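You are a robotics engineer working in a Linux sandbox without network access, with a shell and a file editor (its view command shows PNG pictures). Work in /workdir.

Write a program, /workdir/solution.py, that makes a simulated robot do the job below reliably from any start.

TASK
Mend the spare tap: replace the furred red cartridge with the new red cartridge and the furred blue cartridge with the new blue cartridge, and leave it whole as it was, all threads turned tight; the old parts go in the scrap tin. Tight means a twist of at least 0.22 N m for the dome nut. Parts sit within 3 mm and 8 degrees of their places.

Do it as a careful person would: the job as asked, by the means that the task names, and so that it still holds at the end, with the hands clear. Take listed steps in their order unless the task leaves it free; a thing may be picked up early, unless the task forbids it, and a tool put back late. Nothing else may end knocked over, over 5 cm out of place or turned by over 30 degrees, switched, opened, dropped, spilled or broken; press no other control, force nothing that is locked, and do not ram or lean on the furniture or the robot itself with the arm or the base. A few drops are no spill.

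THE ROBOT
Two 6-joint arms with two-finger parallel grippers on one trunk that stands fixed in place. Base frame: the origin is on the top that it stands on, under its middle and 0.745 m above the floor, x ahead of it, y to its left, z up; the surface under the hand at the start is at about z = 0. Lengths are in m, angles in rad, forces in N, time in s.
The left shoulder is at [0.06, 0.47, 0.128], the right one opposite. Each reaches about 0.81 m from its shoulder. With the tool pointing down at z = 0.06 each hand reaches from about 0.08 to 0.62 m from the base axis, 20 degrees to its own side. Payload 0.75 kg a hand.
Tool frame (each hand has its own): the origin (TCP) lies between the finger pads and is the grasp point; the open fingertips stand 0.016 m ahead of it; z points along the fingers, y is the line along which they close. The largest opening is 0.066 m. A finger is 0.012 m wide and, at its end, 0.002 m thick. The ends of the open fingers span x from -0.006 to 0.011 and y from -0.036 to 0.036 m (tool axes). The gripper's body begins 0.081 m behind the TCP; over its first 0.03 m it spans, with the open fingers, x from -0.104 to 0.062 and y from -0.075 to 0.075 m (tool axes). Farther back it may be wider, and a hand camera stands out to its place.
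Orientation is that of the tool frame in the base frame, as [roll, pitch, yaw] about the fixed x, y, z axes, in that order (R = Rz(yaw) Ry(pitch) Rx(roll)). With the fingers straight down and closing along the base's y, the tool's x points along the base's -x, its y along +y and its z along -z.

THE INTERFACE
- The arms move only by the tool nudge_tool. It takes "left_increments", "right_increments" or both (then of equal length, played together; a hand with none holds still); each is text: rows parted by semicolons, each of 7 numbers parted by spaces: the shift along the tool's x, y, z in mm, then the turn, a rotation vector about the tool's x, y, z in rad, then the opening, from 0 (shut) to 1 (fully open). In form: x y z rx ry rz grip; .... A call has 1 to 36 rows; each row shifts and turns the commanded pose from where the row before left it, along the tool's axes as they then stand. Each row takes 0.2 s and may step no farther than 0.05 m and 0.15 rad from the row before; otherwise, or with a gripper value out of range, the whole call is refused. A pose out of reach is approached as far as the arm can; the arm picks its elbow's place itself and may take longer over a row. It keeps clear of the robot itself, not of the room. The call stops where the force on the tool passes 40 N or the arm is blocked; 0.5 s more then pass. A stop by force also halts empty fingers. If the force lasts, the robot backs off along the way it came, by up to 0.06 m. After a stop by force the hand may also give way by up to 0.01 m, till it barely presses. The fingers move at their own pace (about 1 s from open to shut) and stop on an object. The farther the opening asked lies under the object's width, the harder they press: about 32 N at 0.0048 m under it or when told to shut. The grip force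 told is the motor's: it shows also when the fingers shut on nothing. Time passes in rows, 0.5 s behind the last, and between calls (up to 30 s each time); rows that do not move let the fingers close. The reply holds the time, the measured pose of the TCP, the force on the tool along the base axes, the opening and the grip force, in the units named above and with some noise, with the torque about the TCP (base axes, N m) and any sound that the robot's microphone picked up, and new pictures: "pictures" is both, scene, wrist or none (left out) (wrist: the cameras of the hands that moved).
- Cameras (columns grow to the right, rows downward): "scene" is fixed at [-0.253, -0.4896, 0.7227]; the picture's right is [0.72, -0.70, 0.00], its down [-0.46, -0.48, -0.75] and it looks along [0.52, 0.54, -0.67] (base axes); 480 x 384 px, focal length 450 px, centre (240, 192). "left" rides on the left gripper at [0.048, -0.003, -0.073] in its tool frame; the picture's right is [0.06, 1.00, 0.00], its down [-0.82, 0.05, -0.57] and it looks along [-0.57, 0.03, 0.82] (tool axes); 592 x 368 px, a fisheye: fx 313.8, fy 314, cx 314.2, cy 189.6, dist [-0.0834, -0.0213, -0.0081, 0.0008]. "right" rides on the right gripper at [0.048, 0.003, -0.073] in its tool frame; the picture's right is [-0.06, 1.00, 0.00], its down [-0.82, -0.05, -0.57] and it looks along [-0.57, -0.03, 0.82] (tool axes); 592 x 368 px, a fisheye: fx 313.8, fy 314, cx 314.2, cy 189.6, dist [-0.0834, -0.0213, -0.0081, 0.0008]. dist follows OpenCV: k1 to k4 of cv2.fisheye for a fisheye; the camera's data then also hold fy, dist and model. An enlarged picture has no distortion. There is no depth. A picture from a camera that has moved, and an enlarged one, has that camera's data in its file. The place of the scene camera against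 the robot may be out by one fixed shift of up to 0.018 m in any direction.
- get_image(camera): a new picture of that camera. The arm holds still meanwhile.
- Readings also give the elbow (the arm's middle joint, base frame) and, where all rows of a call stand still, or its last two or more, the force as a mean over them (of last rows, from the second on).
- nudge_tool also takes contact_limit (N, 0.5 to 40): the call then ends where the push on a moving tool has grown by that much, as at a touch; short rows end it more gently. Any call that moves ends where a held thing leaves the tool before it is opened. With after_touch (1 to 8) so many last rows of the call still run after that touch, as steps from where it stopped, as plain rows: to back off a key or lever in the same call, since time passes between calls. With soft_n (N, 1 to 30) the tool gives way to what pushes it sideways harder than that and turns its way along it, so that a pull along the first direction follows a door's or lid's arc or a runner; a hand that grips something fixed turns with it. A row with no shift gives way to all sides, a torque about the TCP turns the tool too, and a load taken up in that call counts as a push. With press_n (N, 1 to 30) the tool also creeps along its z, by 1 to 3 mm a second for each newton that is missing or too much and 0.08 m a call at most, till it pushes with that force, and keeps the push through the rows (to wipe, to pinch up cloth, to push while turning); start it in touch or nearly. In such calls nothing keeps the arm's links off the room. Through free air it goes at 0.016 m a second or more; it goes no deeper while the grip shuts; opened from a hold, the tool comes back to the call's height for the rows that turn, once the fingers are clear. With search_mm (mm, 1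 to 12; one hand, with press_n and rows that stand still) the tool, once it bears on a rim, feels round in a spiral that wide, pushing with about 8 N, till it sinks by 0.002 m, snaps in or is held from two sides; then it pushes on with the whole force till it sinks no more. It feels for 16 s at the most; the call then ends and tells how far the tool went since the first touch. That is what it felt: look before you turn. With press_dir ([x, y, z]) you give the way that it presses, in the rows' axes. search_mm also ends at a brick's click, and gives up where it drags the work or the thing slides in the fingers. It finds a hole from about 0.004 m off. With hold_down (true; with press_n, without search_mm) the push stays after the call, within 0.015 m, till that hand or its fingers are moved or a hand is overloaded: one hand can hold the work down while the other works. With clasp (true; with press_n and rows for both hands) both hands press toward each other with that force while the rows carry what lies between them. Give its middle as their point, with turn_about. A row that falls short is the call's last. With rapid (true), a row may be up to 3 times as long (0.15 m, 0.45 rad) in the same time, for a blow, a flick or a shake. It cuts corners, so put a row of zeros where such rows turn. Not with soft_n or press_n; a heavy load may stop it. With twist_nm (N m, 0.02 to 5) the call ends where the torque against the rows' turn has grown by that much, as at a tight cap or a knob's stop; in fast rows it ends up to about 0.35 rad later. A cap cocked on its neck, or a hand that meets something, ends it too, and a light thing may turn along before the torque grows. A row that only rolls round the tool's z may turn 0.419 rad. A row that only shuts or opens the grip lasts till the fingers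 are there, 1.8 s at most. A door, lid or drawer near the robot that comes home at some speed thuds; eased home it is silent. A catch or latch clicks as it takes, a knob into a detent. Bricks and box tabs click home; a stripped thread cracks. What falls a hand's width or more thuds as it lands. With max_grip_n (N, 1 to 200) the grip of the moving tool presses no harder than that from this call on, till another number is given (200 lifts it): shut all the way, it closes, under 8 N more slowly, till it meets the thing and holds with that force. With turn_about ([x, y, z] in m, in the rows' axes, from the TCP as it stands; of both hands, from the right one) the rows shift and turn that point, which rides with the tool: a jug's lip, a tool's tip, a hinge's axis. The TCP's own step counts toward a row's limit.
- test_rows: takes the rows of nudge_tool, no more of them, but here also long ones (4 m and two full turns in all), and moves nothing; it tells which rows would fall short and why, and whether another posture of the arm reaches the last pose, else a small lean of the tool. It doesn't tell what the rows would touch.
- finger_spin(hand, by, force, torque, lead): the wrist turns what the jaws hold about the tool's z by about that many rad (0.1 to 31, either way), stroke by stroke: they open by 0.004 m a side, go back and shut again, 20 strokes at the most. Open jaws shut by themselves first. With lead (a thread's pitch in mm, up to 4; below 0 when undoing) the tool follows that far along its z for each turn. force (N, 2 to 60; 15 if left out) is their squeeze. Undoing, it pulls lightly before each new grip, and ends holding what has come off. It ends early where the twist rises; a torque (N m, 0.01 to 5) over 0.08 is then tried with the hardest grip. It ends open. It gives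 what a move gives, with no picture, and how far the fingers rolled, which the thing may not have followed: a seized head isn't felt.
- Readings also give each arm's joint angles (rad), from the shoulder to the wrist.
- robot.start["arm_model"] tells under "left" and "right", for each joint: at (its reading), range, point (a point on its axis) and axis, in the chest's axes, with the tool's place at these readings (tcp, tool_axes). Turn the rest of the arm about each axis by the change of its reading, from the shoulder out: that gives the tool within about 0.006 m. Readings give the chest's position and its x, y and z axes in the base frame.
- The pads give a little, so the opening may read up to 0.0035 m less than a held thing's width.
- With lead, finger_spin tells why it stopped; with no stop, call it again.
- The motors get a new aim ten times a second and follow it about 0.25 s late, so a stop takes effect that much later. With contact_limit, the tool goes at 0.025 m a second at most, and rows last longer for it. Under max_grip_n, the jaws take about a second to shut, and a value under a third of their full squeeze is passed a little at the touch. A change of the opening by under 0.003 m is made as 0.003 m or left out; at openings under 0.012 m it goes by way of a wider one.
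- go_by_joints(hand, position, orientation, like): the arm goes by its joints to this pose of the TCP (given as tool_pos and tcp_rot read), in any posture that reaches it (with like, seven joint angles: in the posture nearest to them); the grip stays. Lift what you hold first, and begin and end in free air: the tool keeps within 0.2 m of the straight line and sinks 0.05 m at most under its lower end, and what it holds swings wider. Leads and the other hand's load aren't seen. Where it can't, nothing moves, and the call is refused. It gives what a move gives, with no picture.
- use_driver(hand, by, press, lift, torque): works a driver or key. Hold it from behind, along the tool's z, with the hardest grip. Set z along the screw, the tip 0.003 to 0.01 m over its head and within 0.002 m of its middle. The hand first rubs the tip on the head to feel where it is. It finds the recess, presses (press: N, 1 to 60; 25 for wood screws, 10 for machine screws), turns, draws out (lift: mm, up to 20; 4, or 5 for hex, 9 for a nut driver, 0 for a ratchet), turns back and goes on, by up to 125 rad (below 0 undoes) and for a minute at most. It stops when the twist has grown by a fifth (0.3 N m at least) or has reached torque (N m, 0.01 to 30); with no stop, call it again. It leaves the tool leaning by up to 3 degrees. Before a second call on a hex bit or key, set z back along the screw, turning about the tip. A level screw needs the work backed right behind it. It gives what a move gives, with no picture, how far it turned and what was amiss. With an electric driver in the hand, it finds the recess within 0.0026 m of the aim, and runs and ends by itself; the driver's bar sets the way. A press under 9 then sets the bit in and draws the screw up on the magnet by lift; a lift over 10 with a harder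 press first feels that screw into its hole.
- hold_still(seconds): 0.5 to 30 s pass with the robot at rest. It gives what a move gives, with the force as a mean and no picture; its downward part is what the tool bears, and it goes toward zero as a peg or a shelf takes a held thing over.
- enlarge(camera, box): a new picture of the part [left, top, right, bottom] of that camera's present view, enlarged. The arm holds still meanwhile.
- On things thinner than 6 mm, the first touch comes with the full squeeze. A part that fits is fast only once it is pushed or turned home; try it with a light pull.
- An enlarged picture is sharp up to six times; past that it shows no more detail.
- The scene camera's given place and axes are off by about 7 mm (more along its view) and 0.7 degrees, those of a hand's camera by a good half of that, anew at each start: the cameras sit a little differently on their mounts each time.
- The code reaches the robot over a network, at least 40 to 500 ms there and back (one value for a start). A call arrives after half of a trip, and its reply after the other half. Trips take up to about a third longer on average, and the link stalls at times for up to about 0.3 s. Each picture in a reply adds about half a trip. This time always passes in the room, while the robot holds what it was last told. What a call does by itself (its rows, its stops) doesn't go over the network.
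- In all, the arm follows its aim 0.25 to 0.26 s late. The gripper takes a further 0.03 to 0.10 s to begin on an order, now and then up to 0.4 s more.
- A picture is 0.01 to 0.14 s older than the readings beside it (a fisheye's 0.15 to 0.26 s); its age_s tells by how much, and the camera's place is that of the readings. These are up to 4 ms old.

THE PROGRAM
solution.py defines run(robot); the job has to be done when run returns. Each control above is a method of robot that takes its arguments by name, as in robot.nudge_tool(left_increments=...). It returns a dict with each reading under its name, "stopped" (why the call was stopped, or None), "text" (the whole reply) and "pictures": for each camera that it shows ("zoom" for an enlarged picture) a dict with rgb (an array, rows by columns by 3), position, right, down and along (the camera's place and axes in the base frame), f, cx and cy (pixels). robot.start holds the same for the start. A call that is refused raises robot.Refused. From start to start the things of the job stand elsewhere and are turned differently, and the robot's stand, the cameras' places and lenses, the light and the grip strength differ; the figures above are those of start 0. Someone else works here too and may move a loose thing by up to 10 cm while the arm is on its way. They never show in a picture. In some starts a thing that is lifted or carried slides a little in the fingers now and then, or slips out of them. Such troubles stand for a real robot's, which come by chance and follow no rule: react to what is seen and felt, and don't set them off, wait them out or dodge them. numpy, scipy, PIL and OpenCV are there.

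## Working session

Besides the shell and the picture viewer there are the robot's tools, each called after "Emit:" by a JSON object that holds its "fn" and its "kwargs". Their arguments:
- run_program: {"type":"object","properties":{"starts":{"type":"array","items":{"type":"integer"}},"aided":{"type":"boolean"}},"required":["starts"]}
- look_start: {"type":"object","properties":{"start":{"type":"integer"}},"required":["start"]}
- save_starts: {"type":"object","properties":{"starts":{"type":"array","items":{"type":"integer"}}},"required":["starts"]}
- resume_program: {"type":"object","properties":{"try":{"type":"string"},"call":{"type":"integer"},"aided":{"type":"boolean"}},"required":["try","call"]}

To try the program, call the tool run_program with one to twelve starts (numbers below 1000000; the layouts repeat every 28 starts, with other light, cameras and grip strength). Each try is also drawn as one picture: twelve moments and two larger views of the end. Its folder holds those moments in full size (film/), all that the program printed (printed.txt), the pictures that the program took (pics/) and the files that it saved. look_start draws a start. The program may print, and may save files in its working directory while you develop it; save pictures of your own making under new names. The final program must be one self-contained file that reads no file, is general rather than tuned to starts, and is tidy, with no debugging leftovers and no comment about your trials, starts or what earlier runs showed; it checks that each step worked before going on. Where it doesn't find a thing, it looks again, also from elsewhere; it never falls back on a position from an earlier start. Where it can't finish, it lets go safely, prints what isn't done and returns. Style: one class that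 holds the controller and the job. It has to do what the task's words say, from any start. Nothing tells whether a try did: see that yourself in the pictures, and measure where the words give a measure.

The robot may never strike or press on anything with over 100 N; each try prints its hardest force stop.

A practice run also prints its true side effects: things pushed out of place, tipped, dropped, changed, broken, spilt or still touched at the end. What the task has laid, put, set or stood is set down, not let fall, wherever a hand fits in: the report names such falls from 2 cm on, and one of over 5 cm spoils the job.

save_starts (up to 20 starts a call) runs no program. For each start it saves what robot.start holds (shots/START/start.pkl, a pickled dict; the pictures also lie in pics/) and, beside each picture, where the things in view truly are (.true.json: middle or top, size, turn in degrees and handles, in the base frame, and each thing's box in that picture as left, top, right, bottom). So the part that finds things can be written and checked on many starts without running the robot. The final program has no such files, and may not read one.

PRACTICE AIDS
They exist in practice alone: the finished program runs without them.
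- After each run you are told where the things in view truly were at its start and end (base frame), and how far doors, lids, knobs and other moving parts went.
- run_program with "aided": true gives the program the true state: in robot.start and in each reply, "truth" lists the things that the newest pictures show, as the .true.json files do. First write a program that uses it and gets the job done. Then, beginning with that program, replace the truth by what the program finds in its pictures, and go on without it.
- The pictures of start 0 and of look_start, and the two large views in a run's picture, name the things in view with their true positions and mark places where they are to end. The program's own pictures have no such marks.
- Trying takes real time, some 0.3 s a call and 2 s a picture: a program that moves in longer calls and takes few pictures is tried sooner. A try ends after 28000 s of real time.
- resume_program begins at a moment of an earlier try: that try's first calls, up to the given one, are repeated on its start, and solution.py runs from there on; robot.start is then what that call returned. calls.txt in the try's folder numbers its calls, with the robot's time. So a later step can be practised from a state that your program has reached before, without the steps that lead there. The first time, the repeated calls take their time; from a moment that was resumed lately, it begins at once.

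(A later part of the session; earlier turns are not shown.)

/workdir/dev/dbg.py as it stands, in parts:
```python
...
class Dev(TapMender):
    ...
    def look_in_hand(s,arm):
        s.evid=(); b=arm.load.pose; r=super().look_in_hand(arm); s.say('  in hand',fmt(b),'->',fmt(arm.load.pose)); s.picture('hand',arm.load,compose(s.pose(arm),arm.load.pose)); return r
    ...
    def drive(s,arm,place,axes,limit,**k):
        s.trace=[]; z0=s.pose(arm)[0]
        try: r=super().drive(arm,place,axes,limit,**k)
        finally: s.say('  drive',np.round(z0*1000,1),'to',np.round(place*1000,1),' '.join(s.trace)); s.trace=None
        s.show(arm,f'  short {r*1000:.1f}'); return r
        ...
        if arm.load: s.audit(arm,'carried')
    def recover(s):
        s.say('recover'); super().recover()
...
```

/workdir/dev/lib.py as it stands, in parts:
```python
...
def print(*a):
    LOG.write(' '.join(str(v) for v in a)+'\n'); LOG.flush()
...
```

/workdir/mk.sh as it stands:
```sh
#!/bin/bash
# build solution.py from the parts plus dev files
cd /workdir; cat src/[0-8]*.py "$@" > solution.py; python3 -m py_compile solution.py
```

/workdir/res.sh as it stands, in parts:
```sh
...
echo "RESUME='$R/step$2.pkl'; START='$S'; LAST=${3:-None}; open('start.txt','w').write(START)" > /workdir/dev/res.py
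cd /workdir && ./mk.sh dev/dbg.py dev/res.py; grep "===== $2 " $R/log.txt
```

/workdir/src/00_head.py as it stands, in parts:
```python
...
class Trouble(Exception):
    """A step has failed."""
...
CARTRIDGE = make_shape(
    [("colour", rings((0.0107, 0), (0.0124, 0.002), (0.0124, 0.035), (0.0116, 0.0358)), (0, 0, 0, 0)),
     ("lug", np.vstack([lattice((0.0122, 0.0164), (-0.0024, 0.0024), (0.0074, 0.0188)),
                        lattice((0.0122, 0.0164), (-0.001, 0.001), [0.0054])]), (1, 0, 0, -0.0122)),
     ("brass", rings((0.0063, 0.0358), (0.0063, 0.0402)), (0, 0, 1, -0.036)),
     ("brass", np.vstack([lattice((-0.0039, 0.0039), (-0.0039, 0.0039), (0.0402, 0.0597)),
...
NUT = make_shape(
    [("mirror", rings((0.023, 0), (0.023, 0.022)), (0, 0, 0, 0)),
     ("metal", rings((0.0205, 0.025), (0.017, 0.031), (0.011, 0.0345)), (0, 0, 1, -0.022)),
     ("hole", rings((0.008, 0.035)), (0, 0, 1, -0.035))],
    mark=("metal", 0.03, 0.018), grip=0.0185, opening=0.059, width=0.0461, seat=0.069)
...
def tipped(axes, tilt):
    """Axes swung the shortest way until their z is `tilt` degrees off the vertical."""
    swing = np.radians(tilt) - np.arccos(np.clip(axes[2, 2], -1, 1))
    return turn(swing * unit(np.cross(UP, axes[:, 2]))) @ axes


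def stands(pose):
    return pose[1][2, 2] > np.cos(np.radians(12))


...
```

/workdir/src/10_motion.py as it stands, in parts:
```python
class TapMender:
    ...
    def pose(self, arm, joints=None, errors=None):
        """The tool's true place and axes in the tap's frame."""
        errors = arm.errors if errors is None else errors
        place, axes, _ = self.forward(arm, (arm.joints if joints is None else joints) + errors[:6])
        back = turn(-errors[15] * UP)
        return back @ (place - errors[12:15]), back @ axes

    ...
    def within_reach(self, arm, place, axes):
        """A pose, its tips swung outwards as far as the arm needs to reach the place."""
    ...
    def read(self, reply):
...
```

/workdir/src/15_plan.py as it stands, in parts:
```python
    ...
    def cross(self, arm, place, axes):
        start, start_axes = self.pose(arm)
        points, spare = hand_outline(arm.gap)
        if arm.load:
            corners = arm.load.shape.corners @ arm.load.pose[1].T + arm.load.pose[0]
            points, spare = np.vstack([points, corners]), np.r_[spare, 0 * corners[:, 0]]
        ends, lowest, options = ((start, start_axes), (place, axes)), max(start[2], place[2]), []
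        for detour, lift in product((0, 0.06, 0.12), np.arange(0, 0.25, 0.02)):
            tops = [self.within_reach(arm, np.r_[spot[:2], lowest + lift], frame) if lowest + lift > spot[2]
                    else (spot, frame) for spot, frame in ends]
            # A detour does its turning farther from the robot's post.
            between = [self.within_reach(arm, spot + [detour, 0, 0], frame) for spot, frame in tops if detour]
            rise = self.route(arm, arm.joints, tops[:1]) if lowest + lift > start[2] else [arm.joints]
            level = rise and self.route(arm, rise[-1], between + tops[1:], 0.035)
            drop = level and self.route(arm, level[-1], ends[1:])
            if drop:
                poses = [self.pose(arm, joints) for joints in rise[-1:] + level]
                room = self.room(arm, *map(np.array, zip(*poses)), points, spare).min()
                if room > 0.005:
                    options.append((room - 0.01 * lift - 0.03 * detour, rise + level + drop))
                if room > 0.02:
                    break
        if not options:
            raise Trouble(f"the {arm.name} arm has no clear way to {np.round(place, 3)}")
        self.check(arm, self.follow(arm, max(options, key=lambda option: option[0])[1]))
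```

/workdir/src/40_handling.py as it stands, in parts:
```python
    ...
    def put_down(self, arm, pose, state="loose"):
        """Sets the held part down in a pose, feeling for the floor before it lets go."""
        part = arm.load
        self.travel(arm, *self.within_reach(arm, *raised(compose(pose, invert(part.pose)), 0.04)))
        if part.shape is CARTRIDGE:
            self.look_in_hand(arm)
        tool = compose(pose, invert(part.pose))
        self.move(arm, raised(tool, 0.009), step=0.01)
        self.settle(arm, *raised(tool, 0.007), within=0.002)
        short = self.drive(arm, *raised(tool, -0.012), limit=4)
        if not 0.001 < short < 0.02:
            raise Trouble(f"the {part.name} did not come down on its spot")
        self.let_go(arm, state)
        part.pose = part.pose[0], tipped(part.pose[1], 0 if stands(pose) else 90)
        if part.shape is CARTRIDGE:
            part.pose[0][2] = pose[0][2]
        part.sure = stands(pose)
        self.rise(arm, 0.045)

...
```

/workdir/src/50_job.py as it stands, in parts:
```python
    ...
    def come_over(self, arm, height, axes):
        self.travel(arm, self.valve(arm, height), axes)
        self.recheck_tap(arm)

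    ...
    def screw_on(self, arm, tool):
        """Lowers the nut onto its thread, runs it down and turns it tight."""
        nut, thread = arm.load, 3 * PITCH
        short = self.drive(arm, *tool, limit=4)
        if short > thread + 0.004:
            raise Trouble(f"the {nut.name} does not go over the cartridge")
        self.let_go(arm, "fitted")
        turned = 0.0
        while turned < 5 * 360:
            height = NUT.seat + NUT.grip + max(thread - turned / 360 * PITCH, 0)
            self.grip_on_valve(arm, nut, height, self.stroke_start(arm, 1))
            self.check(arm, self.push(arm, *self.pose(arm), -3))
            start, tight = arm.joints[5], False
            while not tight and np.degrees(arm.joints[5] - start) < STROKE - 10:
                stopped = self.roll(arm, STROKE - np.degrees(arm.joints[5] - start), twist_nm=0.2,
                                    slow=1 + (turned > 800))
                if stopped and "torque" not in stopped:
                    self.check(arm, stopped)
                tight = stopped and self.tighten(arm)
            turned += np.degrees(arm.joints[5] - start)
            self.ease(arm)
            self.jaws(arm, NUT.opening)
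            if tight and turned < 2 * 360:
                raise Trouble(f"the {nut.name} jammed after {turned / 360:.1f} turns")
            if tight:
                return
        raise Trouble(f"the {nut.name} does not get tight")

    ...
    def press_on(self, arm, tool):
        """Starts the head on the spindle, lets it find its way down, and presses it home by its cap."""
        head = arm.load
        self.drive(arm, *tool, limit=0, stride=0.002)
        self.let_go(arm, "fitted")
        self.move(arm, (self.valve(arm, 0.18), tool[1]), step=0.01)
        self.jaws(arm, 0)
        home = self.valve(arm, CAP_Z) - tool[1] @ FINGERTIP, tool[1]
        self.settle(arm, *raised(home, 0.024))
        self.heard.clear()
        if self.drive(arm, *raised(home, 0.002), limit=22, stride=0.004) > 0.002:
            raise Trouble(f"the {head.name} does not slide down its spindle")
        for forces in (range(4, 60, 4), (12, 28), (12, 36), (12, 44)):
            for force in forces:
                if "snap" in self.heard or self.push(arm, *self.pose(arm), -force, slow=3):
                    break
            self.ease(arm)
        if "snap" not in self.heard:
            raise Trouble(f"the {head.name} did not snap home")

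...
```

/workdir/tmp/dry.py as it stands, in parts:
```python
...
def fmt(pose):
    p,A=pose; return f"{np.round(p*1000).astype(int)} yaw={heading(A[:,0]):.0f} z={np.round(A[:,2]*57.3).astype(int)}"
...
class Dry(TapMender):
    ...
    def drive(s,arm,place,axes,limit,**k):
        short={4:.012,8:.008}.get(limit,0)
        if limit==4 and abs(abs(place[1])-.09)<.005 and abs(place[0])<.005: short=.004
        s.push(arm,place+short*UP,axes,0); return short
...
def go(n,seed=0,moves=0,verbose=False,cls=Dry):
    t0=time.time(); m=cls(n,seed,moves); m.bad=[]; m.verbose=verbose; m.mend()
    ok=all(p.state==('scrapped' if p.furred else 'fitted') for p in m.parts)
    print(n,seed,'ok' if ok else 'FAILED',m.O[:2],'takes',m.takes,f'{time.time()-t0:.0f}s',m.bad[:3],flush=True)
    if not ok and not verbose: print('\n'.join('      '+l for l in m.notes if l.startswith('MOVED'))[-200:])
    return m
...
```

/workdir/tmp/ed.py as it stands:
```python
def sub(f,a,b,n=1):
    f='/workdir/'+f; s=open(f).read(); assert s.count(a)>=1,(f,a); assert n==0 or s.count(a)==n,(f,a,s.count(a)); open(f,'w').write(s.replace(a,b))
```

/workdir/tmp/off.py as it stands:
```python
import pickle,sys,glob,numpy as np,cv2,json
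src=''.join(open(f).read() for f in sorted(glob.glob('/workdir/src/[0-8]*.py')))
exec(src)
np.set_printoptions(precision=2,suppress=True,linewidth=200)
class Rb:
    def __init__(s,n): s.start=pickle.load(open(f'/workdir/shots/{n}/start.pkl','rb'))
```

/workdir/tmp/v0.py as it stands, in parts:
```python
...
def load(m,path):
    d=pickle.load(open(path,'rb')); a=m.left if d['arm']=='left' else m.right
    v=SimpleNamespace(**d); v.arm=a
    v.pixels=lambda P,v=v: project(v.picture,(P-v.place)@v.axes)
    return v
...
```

```bash
cd /workdir; for i in 28 30 37 38 43 33 35 34; do echo "== $i"; grep -E "fingers|flat|AUDIT|audit.*(head|nut)| put \[|put_down" runs/028_start$i/log.txt | cut -c1-150 | head -14; done; grep -B14 -A6 "does not go over" runs/028_start34/log.txt | cut -c1-330
```

```text
== 28
[34 t=54] left [-0.1 -0.3  0.3  1.1 -1.3  2. ] [-4.4  0.6  4.8] play [ 11. 108.  43.  23.  18.  12.] fingers [88, 80]
[68 t=111] right [ 0.1 -0.1  0.2  1.8 -0.2  0.6] [ 2.8 -0.8  2.2] play [  7. 106.  38.  30.  32.  11.] fingers [88, 82]
[68 t=111] flat [156.6  64.5   0. ] yaw=-0.2 z=[ 0.   0.  57.3] 0.82
[68 t=111] flat [ -2.7 226.4   0. ] yaw=-1.2 z=[ 0.   0.  57.3] 0.89
[85 t=168] put_down right new red cartridge [-138.3  134.     9. ] yaw=150.4 z=[ 0.   0.  57.3]
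[97 t=188]   put [-138.9  133.7    9. ] yaw=150.8 z=[-0.  -0.  57.3]
[129 t=248] put_down left hot tap head [-140.  270.    9.] yaw=0.1 z=[-0.   0.  57.3]
[132 t=253]   audit carried hot tap head [ 0.6 -1.  -1.2] tilt 1 0 gap 0.0534
[143 t=269]   put [-139.4  269.9    4.5] yaw=0.3 z=[ 0.   0.  57.3]
== 30
[34 t=62] left [ 0.2 -0.4  0.4 -2.3 -0.3 -2.5] [ 4.1  1.7 -3.3] play [ 13. 103.  23.  22.  26.  16.] fingers [88, 80]
[68 t=127] right [ 0.2 -0.1  0.4 -2.1  0.9  0.2] [-5.   1.4  2.6] play [ 20. 120.  27.  21.  35.  19.] fingers [88, 81]
[68 t=127] flat [173. 123.   0.] yaw=-5.5 z=[ 0.   0.  57.3] 0.83
[68 t=127] flat [ -1.4 226.8   0. ] yaw=1.5 z=[ 0.   0.  57.3] 0.9
[86 t=190] put_down right new red cartridge [-141.8  135.8    9. ] yaw=-22.6 z=[ 0.   0.  57.3]
[99 t=213]   put [-142.4  137.1    9. ] yaw=-22.5 z=[ 0.  -0.  57.3]
[132 t=284] put_down left hot tap head [-140.  270.    9.] yaw=0.1 z=[-0.   0.  57.3]
[135 t=289]   audit carried hot tap head [ 0.9 -1.2 -1. ] tilt 0 0 gap 0.0535
[148 t=311]   put [-139.8  269.1    4.4] yaw=0.1 z=[-0.   0.  57.3]
== 37
[34 t=59] left [ 0.  -0.4  0.3 -2.  -1.8 -0.4] [ 0.4 -0.7 -1.1] play [18. 97. 51. 20. 18. 17.] fingers [88, 88]
[68 t=120] right [ 0.  -0.4  0.3 -1.8  0.2  1.9] [-0.4  6.1  4. ] play [ 15. 125.  36.  21.  29.  24.] fingers [88, 82]
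[68 t=120] flat [175.7  49.1   0. ] yaw=-2.1 z=[ 0.   0.  57.3] 0.87
[68 t=120] flat [ -1.4 226.3   0. ] yaw=1.3 z=[ 0.   0.  57.3] 0.9
[89 t=185] put_down right new red cartridge [-142.   135.2    9. ] yaw=-6.8 z=[ 0.   0.  57.3]
[103 t=209]   put [-142.   135.7    9. ] yaw=-7.0 z=[-0.  -0.  57.3]
[137 t=276] put_down left hot tap head [-140.  270.    9.] yaw=0.2 z=[-0.   0.  57.3]
[140 t=281]   audit carried hot tap head [ 0.6 -0.9 -1. ] tilt 2 0 gap 0.0537
[152 t=301]   put [-138.6  268.7    7. ] yaw=-0.4 z=[-0.   0.  57.3]
[231 t=473] put_down left hot dome nut [ 85. 345.   0.] yaw=-179.9 z=[-0.   0.  57.3]
[235 t=484]   AUDIT carried hot dome nut [ 2.3  1.  -2.6] tilt 1 1 gap 0.0461
[246 t=502]   put [ 86.  344.1  -2.1] yaw=-179.9 z=[-0.   0.  57.3]
== 38
[34 t=55] left [-0.1  0.   0.5  2.5  0.3  0.1] [-0.9  1.3  0.5] play [13. 98. 41. 17. 33. 21.] fingers [88, 86]
[68 t=111] right [-0.  -0.8  0.7  2.8  1.3 -1.8] [-2.5 -4.   4. ] play [ 19. 121.  46.  24.  34.  14.] fingers [88, 81]
[68 t=111] flat [186.1  24.    0. ] yaw=-1.6 z=[ 0.   0.  57.3] 0.89
[68 t=111] flat [ -1.9 226.3   0. ] yaw=-0.8 z=[ 0.   0.  57.3] 0.89
[87 t=166] put_down right new red cartridge [-140.3  137.     9. ] yaw=-80.4 z=[ 0.   0.  57.3]
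[101 t=188]   put [-139.   137.8    9. ] yaw=-80.2 z=[-0.  -0.  57.3]
[135 t=252] put_down left hot tap head [ 62.5 345.    0. ] yaw=-89.7 z=[ 0.   0.  57.3]
[138 t=260]   audit carried hot tap head [-0.5 -0.1 -2.1] tilt 1 1 gap 0.0533
[149 t=276]   put [ 62.4 344.   -2.7] yaw=-89.7 z=[-0.   0.  57.3]
== 43
[41 t=72] left [ 0.2 -0.6  0.6 -2.5  2.8  1.5] [3.4 4.6 3.5] play [ 20. 111.  17.  17.  14.  25.] fingers [88, 85]
[75 t=136] right [-0.1 -0.3  0.6 -1.3  2.2  3.8] [ 3.5  3.7 -2.7] play [16. 97. 68. 18. 21. 19.] fingers [88, 87]
[75 t=136] flat [174.1 -17.2   0. ] yaw=-0.7 z=[ 0.   0.  57.3] 0.86
[75 t=136] flat [ -1.2 226.3   0. ] yaw=-1.2 z=[ 0.   0.  57.3] 0.9
[100 t=206] put_down right new red cartridge [-141.2  114.1    9. ] yaw=-52.2 z=[ 0.   0.  57.3]
[113 t=227]   put [-140.3  115.9    9. ] yaw=-52.3 z=[-0.  -0.  57.3]
[146 t=292] put_down left hot tap head [-140.  270.    9.] yaw=-0.0 z=[-0.   0.  57.3]
[149 t=297]   AUDIT carried hot tap head [ 1.6 -2.8 -1.5] tilt 1 1 gap 0.0531
[160 t=315]   put [-138.5  269.     4.8] yaw=-0.1 z=[-0.   0.  57.3]
== 33
[34 t=60] left [ 0.1 -0.7  0.4 -3.9  1.1  1.2] [-5.5  0.4  9.8] play [ 12. 125.  16.  13.  25.  15.] fingers [88, 78]
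[68 t=122] right [-0.  -0.3  0.2 -1.2  0.3  1.2] [-0.3  3.5  1.4] play [ 30. 118.  54.  25.  24.  24.] fingers [88, 86]
[68 t=122] flat [174.9 -44.5   0. ] yaw=2.8 z=[ 0.   0.  57.3] 0.88
[68 t=122] flat [ -1.4 226.6   0. ] yaw=-0.7 z=[ 0.   0.  57.3] 0.89
[89 t=184] put_down right new red cartridge [-139.9  110.5    9. ] yaw=91.6 z=[ 0.   0.  57.3]
[105 t=209]   put [-140.7  110.7    9. ] yaw=91.4 z=[ 0.  -0.  57.3]
[135 t=269] put_down left hot tap head [-140.  270.    9.] yaw=-0.2 z=[-0.   0.  57.3]
[138 t=274]   audit carried hot tap head [ 0.7 -2.3 -0.9] tilt 1 0 gap 0.0532
[149 t=291]   put [-140.3  269.5    6.4] yaw=-0.4 z=[-0.   0.  57.3]
== 35
[34 t=63] left [-0.  -0.5  0.7  0.3  0.5  2.8] [ 2.6  4.2 -6.2] play [  9. 109.  41.  11.  29.  24.] fingers [88, 88]
[68 t=129] right [-0.  -0.4  0.5  1.1  0.9 -2. ] [ 0.5 -0.1  6.3] play [ 12. 109.  47.  21.  16.  20.] fingers [88, 84]
[68 t=129] flat [183.9   1.5   0. ] yaw=3.8 z=[ 0.   0.  57.3] 0.89
[68 t=129] flat [  0.1 226.1   0. ] yaw=-0.2 z=[ 0.   0.  57.3] 0.89
[86 t=184] put_down right new red cartridge [-141.9  113.1    9. ] yaw=-16.0 z=[ 0.   0.  57.3]
[100 t=211]   put [-141.6  115.2    9. ] yaw=-15.7 z=[-0.  -0.  57.3]
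[131 t=275] put_down left hot tap head [-140.  270.    9.] yaw=-0.4 z=[-0.   0.  57.3]
[134 t=280]   audit carried hot tap head [ 0.4 -1.7 -1.4] tilt 2 0 gap 0.0529
[145 t=299]   put [-139.3  268.4    6.6] yaw=-0.6 z=[-0.   0.  57.3]
[206 t=447] put_down left hot dome nut [ 85. 345.   0.] yaw=-180.0 z=[ 0.  -0.  57.3]
[210 t=458]   audit carried hot dome nut [ 0.5  0.7 -2.3] tilt 1 1 gap 0.0463
[220 t=475]   put [ 86.4 345.4  -2.2] yaw=179.6 z=[-0.  -0.  57.3]
== 34
[34 t=56] left [-0.1 -0.4  0.6  1.3 -0.7  0.2] [ 1.5 -0.5  4.6] play [ 10. 112.  21.  17.  20.  20.] fingers [88, 86]
[68 t=112] right [ 0.  -0.8  0.7  3.4 -0.9  1.7] [ 7.4  3.2 -4. ] play [ 19. 110.  53.  17.  20.  16.] fingers [88, 88]
[68 t=112] flat [169.3 -86.5   0. ] yaw=1.5 z=[ 0.   0.  57.3] 0.86
[68 t=112] flat [ -0.6 225.6   0. ] yaw=0.8 z=[ 0.   0.  57.3] 0.91
[86 t=172] put_down right new red cartridge [-142.   112.5    9. ] yaw=-0.1 z=[ 0.   0.  57.3]
[99 t=194]   put [-142.3  112.1    9. ] yaw=-0.0 z=[-0.  -0.  57.3]
[127 t=247] put_down left hot tap head [-140.  270.    9.] yaw=0.4 z=[ 0.   0.  57.3]
[130 t=252]   AUDIT carried hot tap head [ 0.7 -3.3 -1.1] tilt 1 0 gap 0.0531
[140 t=267]   put [-139.4  269.2    6.9] yaw=0.2 z=[-0.   0.  57.3]
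[200 t=401] put_down left hot dome nut [ 85. 345.   0.] yaw=179.7 z=[ 0.  -0.  57.3]
[204 t=412]   audit carried hot dome nut [1.1 0.8 0.7] tilt 1 1 gap 0.0461
[213 t=425]   put [ 85.4 343.6   0.5] yaw=179.6 z=[-0.  -0.  57.3]
[245 t=472] flat [ -0.7 229.4   0. ] yaw=-1.8 z=[ 0.   0.  57.3] 0.63
[245 t=472] put_down left furred red cartridge [ -0.3 244.3  13. ] yaw=-90.0 z=[ 0.   0.  57.3]
        T new red cartridge [ -1.  88. 135.] yaw 179.0 tilt 1
[299 t=551]   drive [ -0.4  90.5 146.4] to [ -0.   90.2 114.1] 0:145.2(1.0,-0) 0:145.2(1.3,2) 2:140.8(1.0,-3) 0:143.1(1.5,5) 2:135.8(0.5,-5) 0:135.0(1.0,3) 2:134.1(0.6,5) 4:129.4(0.7,4) 2:126.4(0.9,2) 2:125.2(0.4,1) 2:122.4(0.6,1) 2:122.1(0.7,8) 4:121.5(1.1,10) 6:121.5(1.1,15) 8:121.5(1.0,16)
[299 t=551]   short 7.4 l p=[  0.6  89.4 121.6] e=[  0.3  -0.8 -90.5] F=[-5.7  9.   2.3] Mz=-0.04 gap=7.0 gf=30.1
[301 t=554] ===== 10 fitting the hot dome nut cpu 33
[301 t=554] take left hot dome nut [ 85.4 343.6  19. ] yaw=59.6 z=[  0.    0.  -57.3]
[305 t=561]   moved by [-1.4 -2.4  0. ]
[305 t=561]   seen take 10 hot dome nut mid [ 84.  341.3  18. ] [ 84.  341.3   0.5] yaw=179.6 z=[-0.  -0.  57.3] agree [0.47]
        T dome nut [ 86. 344.  18.] yaw 120.0 tilt 0
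        T dome nut [  0. -91.  86.] yaw -180.0 tilt 0
[308 t=566]   shut     l p=[ 84.  341.2  18.2] e=[  -0.5   -0.2 -120.4] F=[-5.6  1.6  1.9] Mz=0.04 gap=46.1 gf=29.5
[313 t=577]   audit carried hot dome nut [ 1.9 -0.9  0.2] tilt 1 1 gap 0.0461
[315 t=578]   tap moved [ 0.7 -1.6] 0.11
[344 t=622]   drive [  0.   90.4 152.3] to [-0.  90.1 86.7] 0:151.7(1.6,4) 2:148.2(1.0,6) 2:145.3(1.0,6) 2:140.8(0.9,6) 0:139.1(1.6,1) 0:139.4(1.7,2) 2:133.0(0.7,2) 0:130.5(0.8,-2) 0:130.5(1.5,4) 2:126.3(1.6,1) 0:125.6(1.6,3) 2:119.6(0.6,-4) 0:119.3(2.8,2) 2:115.1(1.5,-2) 0:115.3(2.7,3) 2:108.8(1.2,-4) 0:109.2(1.6,3) 2:105.4(1.6
[344 t=622]   short 13.7 l p=[  1.   89.1 100.5] e=[-0.1  0.2 94.9] F=[-2.2  4.4  2.4] Mz=-0.04 gap=46.1 gf=29.4
[344 t=622] TROUBLE the hot dome nut does not go over the cartridge
[344 t=622] recover
[347 t=626] put_down left hot dome nut [-140.  135.    9.] yaw=125.1 z=[-0.  -0.  57.3]
[351 t=638]   AUDIT carried hot dome nut [ 2.8  3.9 -0.6] tilt 1 1 gap 0.0461
[358 t=648]   drive [-140.9  136.2   34.5] to [-140.1  135.    14.7] 0:29.6(2.6,1) 0:26.5(1.8,5) 0:26.2(0.7,10) 2:25.9(0.6,13) 4:25.9(0.5,16)
[358 t=648]   short 11.3 l p=[-139.8  135.4   25.9] e=[  -0.     0.  -174.8] F=[ 1.1 -1.   9. ] Mz=-0.03 gap=46.1 gf=29.9
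[360 t=651]   put [-139.7  135.5    8.3] yaw=125.2 z=[-0.  -0.  57.3]
```

```bash
cd /workdir && python3 - <<'E'
exec(open('/workdir/tmp/ed.py').read())
f='src/40_handling.py'
sub(f,'''        part.pose = part.pose[0], tipped(part.pose[1], 0 if stands(pose) else 90)
        if part.shape is CARTRIDGE:
            part.pose[0][2] = pose[0][2]
''','''        part.pose = np.r_[part.pose[0][:2], pose[0][2]], tipped(part.pose[1], 0 if stands(pose) else 90)
''')
E
sed -n '/does not go over/,$p' runs/028_start34/log.txt | grep -vE "^ +(T|\|)" | cut -c1-200 | head -60; grep "344 t=622\]   drive" runs/028_start34/log.txt | cut -c300-
cat > tmp/d4.py <<'E'
exec(open('/workdir/tmp/dry.py').read().split("if __name__")[0])
class X(Dry):
    def room(s,arm,places,axes,*a,**k):
        r=super().room(arm,places,axes,*a,**k)
        if getattr(s,'tr',None) is not None: i,j=np.unravel_index(r.argmin(),r.shape); s.tr.append(f'{r.min()*1000:.0f}@{i}/{len(r)}:{j}')
        return r
    def cross(s,arm,place,axes):
        s.tr=[]
        try: super().cross(arm,place,axes)
        except Trouble: print(fmt(s.pose(arm)),s.tr); raise SystemExit
        s.tr=None
go(2,2,0,True,X)
E
python3 tmp/d4.py
```

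```text
[344 t=622] TROUBLE the hot dome nut does not go over the cartridge
[344 t=622] recover
[347 t=626] put_down left hot dome nut [-140.  135.    9.] yaw=125.1 z=[-0.  -0.  57.3]
[351 t=638]   AUDIT carried hot dome nut [ 2.8  3.9 -0.6] tilt 1 1 gap 0.0461
[358 t=648]   drive [-140.9  136.2   34.5] to [-140.1  135.    14.7] 0:29.6(2.6,1) 0:26.5(1.8,5) 0:26.2(0.7,10) 2:25.9(0.6,13) 4:25.9(0.5,16)
[358 t=648]   short 11.3 l p=[-139.8  135.4   25.9] e=[  -0.     0.  -174.8] F=[ 1.1 -1.   9. ] Mz=-0.03 gap=46.1 gf=29.9
[360 t=651]   put [-139.7  135.5    8.3] yaw=125.2 z=[-0.  -0.  57.3]
[360 t=651] take left hot dome nut [-139.7  135.5   26.8] yaw=5.2 z=[  0.    0.  -57.3]
[364 t=654]   moved by [ 3. -0.  0.]
[364 t=654]   seen take 11 hot dome nut mid [-136.8  135.4   25.8] [-136.8  135.4    8.3] yaw=125.2 z=[-0.  -0.  57.3] agree [0.63]
[371 t=665]   shut     l p=[-137.5  135.7   27.4] e=[  -0.3   -0.4 -174.9] F=[0.2 1.8 0.1] Mz=0.05 gap=46.1 gf=29.9
[376 t=677]   audit carried hot dome nut [ 0.8 -0.5 -0.5] tilt 1 1 gap 0.0461
[378 t=678]   tap moved [ 0.2 -0.6] 0.16
[406 t=720]   drive [ -0.5  91.1 151.9] to [-0.1 90.8 88.1] 0:149.0(1.8,4) 0:146.9(1.6,-3) 0:147.0(1.8,2) 2:139.5(1.5,-4) 0:136.9(1.6,-1) 0:136.9(2.4,4) 2:128.1(1.1,-6) 0:127.2(2.0,3) 2:122.3(1.3,-0) 
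[406 t=720]   short 3.8 l p=[ 0.1 91.4 92.1] e=[ 0.3 -0.4 94.6] F=[-15.2  20.2  -1.7] Mz=0.0 gap=46.1 gf=30.2
[409 t=724]   shut     l p=[ 0.1 89.3 92.1] e=[ 0.2  0.2 94.4] F=[ 12.6 -16.1   1.4] Mz=-0.02 gap=46.1 gf=30.5
[412 t=734]   roll 300 l p=[ 2.1 90.3 90.7] e=[  0.2   0.1 154.7] F=[ 3.3 -1.9  3.3] Mz=0.06 gap=46.1 gf=30.0
[423 t=755]   shut     l p=[ 0.2 90.2 90.8] e=[-0.3 -0.2 95. ] F=[-2.9  2.1  3.1] Mz=0.04 gap=46.1 gf=30.3
[426 t=766]   roll 300 l p=[ 1.1 90.6 89.7] e=[ -0.2   0.  155.5] F=[-7.3  9.7 -0.2] Mz=0.06 gap=46.1 gf=29.8
[435 t=784]   shut     l p=[ 0.1 90.2 89.8] e=[-0.2  0.  94.2] F=[  8.6 -11.1   0.2] Mz=-0.01 gap=46.1 gf=29.7
[438 t=794]   roll 300 l p=[ 1.2 90.5 88.3] e=[ -0.3   0.2 154.4] F=[-0.9  2.8  1.2] Mz=0.07 gap=46.1 gf=30.4
[445 t=809]   shut     l p=[ 0.2 89.8 89.3] e=[-0.1  0.2 94.6] F=[ 14.3 -18.7   0.8] Mz=-0.03 gap=46.1 gf=29.6
[448 t=822]   roll 300 l p=[ 0.1 91.7 88.3] e=[  0.1  -0.2 -92.4] F=[-3.   5.9 -0.1] Mz=-0.42 gap=46.1 gf=29.7
[455 t=830]   tighten True 7 l p=[ 0.1 91.7 88.3] e=[  0.1  -0.2 -92.9] F=[-8.3 10.4  0.4] Mz=0.51 gap=46.1 gf=30.2
[458 t=835] ===== 11 fitting the hot tap head cpu 36
[458 t=835] take left hot tap head [-139.4  269.2   26.4] yaw=0.2 z=[  0.   -0.  -57.3]
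[462 t=842]   moved by [-1.6  1.  -0. ]
[462 t=842]   seen take 12 hot tap head mid [-141.   270.2   22.9] [-141.   270.2    6.9] yaw=-0.2 z=[-0.   0.  57.3] agree [0.74]
[467 t=850]   shut     l p=[-142.   270.5   25.1] e=[ -0.1   0.  179.6] F=[-0.5 -0.9  4.4] Mz=-0.02 gap=52.8 gf=29.9
[471 t=855]   AUDIT carried hot tap head [ 2.4  1.8 -1.9] tilt 1 1 gap 0.0528
[473 t=856]   tap moved [0.2 0.7] -0.28
[475 t=858]   in hand [ 1.  -0.  18.2] yaw=-0.0 z=[ -0.    0.  -57.3] -> [ 2.2  0.1 17.4] yaw=-0.0 z=[ -0.   -0.  -57.3]
[475 t=858]   seen hand 13 hot tap head mid [  3.2  86.  174.9] [  3.3  85.8 158.9] yaw=0.1 z=[-0.3  0.7 57.3] agree [0.35]
[480 t=865]   drive [ -2.3  89.7 151. ] to [ -2.2  90.1 139.4] 0:151.7(1.7,5)
[480 t=865]   short 11.7 l p=[ -0.1  88.4 153.8] e=[  0.7   0.8 179.8] F=[ 13.4 -18.8   3.1] Mz=0.01 gap=52.8 gf=29.4
[500 t=894]   drive [ -4.4  89.8 180.5] to [ -4.6  90.  156.5] 0:177.3(0.9,7) 0:173.4(0.7,7) 0:169.8(1.0,8) 0:168.6(1.8,8) 2:168.5(1.6,3) 4:168.4(1.6,14) 6:167.0(3.0,10) 8:166.6(3.6,20) 11:164.7(5.6,2
[500 t=894]   short -0.6 l p=[-11.2  91.2 156. ] e=[ -0.9  -0.6 179.3] F=[-6.7  9.   4.2] Mz=0.01 gap=0.0 gf=22.4
[501 t=895]   press -4 l p=[-11.2  91.3 156. ] e=[ -1.1  -0.5 179.3] F=[  7.6 -12.   17.5] Mz=0.0 gap=0.0 gf=22.7
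[502 t=896]   press -8 l p=[-11.3  91.4 155.9] e=[ -0.9  -0.3 179.3] F=[ 3.7 -6.8 18.4] Mz=0.05 gap=0.0 gf=21.9
[503 t=898]   press -12 l p=[-11.3  91.5 155.9] e=[ -0.8  -0.3 179.3] F=[  7.6 -11.8  25.5] Mz=0.05 gap=0.0 gf=22.4
[504 t=899]   press -16 l p=[-11.4  91.7 155.8] e=[ -0.8  -0.2 179.3] F=[-2.7  2.6 19.9] Mz=0.01 gap=0.0 gf=22.6
[505 t=900]   press -20 l p=[-11.7  92.8 156.2] e=[ -0.8   0.  179.4] F=[-0.4  2.9  1.2] Mz=0.0 gap=0.0 gf=0.0
[507 t=903]   press -12 l p=[-11.6  92.8 155.9] e=[ -0.8   0.  179.4] F=[-7.  11.6 14.2] Mz=0.02 gap=0.0 gf=0.1
[508 t=904]   press -28 l p=[-11.9  92.8 154.7] e=[ -1.1  -0.3 179.4] F=[-11.1  16.8  26.4] Mz=0.04 gap=0.0 gf=0.0
[512 t=908] ===== 12 fetching the new blue cartridge cpu 37
[519 t=922]   seen insp 15 new blue cartridge mid [90.7 92.6 40.6] [89.3 94.   9.7] yaw=-43.3 z=[ 0.   0.  57.3] agree [0.64, 0.71]
[519 t=922] take left new blue cartridge [89.3 94.  68.9] yaw=-133.3 z=[-19.6 -20.9 -49.6]
[523 t=929]   moved by [-0.3 -0.7  0. ]
[523 t=929]   seen take 16 new blue cartridge mid [90.5 92.  40.6] [89.  93.3  9.7] yaw=-42.0 z=[ 0.   0.  57.3] agree [0.78]
[526 t=934]   shut     l p=[88.8 93.6 67.1] e=[ 0.1 29.9 47.8] F=[ 3.5 -2.8  3.9] Mz=-0.11 gap=6.7 gf=30.0
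[527 t=935] put_down left new blue cartridge [-141.4  111.     9. ] yaw=46.7 z=[ 0.   0.  57.3]
[531 t=947]   AUDIT carried new blue cartridge [ 3.7  1.9 -0.5] tilt 1 1 gap 0.0067
[533 t=948]   in hand [-28.5  -0.   49.8] yaw=-90.0 z=[ 28.7   0.  -49.6] -> [-28.    0.2  47.9] yaw=-90.0 z=[ 28.9  -0.  -49.5]
[533 t=948]   seen hand 17 new blue cartridge mid [-140.2  112.5   83.6] [-141.2  111.    52.8] yaw=46.7 z=[-0.8  0.1 57.3] agree [0.3]
[541 t=960]   drive [-141.1  111.6   74.4] to [-141.2  111.1   52.5] 0:69.8(0.9,4) 0:67.2(0.7,5) 0:64.5(0.9,6) 0:64.4(1.4,9) 2:64.3(1.4,11) 4:64.3(1.3,12)
[541 t=960]   short 11.8 l p=[-140.5  110.1   64.3] e=[  0.2  30.5 136.6] F=[0.6 3.7 2.2] Mz=-0.1 gap=6.7 gf=29.7
[543 t=963]   put [-140.7  109.7    9. ] yaw=46.5 z=[-0.   0.  57.3]
[550 t=978]   seen insp 19 new blue cartridge mid [-139.6  111.1   38.6] [-141.   109.7    7.8] yaw=45.5 z=[ 0.   0.  57.3] agree [0.75, 0.64]
[550 t=978] ===== 13 taking off the cold tap head cpu 42
[555 t=991]   tap moved [ 1.2 -2. ] -0.05
,-4) 0:109.2(1.6,3) 2:105.4(1.6,3) 2:100.8(0.8,11) 0:100.8(0.8,2) 2:100.8(1.3,9) 4:100.4(1.4,12)
new red cartridge [ -89 -196    9] yaw=-83 z=[ 0  0 57]
new blue cartridge [ 124 -255   14] yaw=-91 z=[57 -1  0]
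take right new red cartridge [ -89 -196   68] yaw=-83 z=[ -2  15 -55]
put right new red cartridge [-139  137    9] yaw=-113 z=[ 0  0 57]
[-140  135  114] yaw=-113 z=[  7  16 -55] ['1@3/15:9', '-2@0/15:9', '-3@2/15:9', '-5@2/15:9', '-7@2/15:9', '-9@2/15:9', '-10@2/15:9', '-12@2/15:9', '1@0/20:9', '-2@0/20:9', '-3@0/20:9', '-1@0/20:9', '1@0/20:9', '1@0/20:9', '1@0/20:9', '3@0/21:9', '1@0/23:9', '-2@0/23:9', '-3@0/23:9', '-1@0/23:9', '1@0/23:9', '1@0/23:9', '1@0/23:9', '3@0/23:9']
```

```bash
cd /workdir && python3 - <<'E'
exec(open('/workdir/tmp/ed.py').read())
f='src/15_plan.py'
sub(f,'''        ends, lowest, options = ((start, start_axes), (place, axes)), max(start[2], place[2]), []
        for detour, lift in product((0, 0.06, 0.12), np.arange(0, 0.25, 0.02)):
            tops = [self.within_reach(arm, np.r_[spot[:2], lowest + lift], frame) if lowest + lift > spot[2]
                    else (spot, frame) for spot, frame in ends]
''','''        ends, options = ((start, start_axes), (place, axes)), []
        for detour, height in product((0, 0.06, 0.12), np.arange(min(start[2], place[2]), 0.36, 0.02)):
            tops = [self.within_reach(arm, np.r_[spot[:2], height], frame) if height > spot[2] else (spot, frame)
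                    for spot, frame in ends]
''')
sub(f,"if lowest + lift > start[2] else","if height > start[2] else")
sub(f,'''                if room > 0.005:
                    options.append((room - 0.01 * lift''','''                if room > 0.002:
                    options.append((room - 0.01 * height''')
f='src/50_job.py'
sub(f,'''        short = self.drive(arm, *tool, limit=4)
        if short > thread + 0.004:
''','''        # A nut that catches on the cartridge's shoulder is centred by the next grips and then sinks.
        if self.drive(arm, *tool, limit=4) > thread + 0.014:
''')
sub(f,"while turned < 5 * 360:","while turned < 7 * 360:")
sub(f,'''        self.drive(arm, *tool, limit=0, stride=0.002)
''','''        if self.drive(arm, *tool, limit=4, stride=0.002) > 0.007:
            raise Trouble(f"the {head.name} does not come down on its spindle")
''')
f='dev/dbg.py'
sub(f,"    def recover(s):","""    def come_over(s,arm,*a):
        super().come_over(arm,*a)
        if arm.load and arm.load.shape is NUT:
            b=arm.load.pose; s.look_in_hand(arm); arm.load.pose=b
    def recover(s):""")
sub('tmp/dry.py',"if limit==4 and abs(abs(place[1])-.09)<.005","if limit==4 and abs(abs(place[1])-.09)<.008")
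E
export OMP_NUM_THREADS=1; for s in 2 3; do (python3 tmp/dry.py "range(0,28,2)" $s 0 > tmp/a.txt 2>&1 & python3 tmp/dry.py "range(1,28,2)" $s 0 > tmp/b.txt 2>&1; wait); cat tmp/a.txt tmp/b.txt | grep -v "s \[\]" | cut -c1-200; done; tail -3 tmp/a.txt; ./mk.sh dev/dbg.py
```

```text
22 3 ok [0.36 0.  ] takes 8 11s []
24 3 ok [ 0.26 -0.05] takes 10 19s []
26 3 ok [ 0.36 -0.05] takes 9 12s []
```

```bash
cd /workdir && python3 - <<'E'
exec(open('/workdir/tmp/ed.py').read())
sub('src/15_plan.py',"np.arange(min(start[2], place[2]), 0.36, 0.02)","np.arange(0.15, 0.36, 0.02)")
E
export OMP_NUM_THREADS=1; for s in 2; do (python3 tmp/dry.py "range(0,28,2)" $s 0 > tmp/a.txt 2>&1 & python3 tmp/dry.py "range(1,28,2)" $s 0 > tmp/b.txt 2>&1; wait); cat tmp/a.txt tmp/b.txt | grep -v "s \[\]" | cut -c1-200; done; tail -2 tmp/a.txt; ./mk.sh dev/dbg.py
```

```text
24 2 ok [ 0.26 -0.05] takes 10 15s []
26 2 ok [ 0.36 -0.05] takes 9 11s []
```

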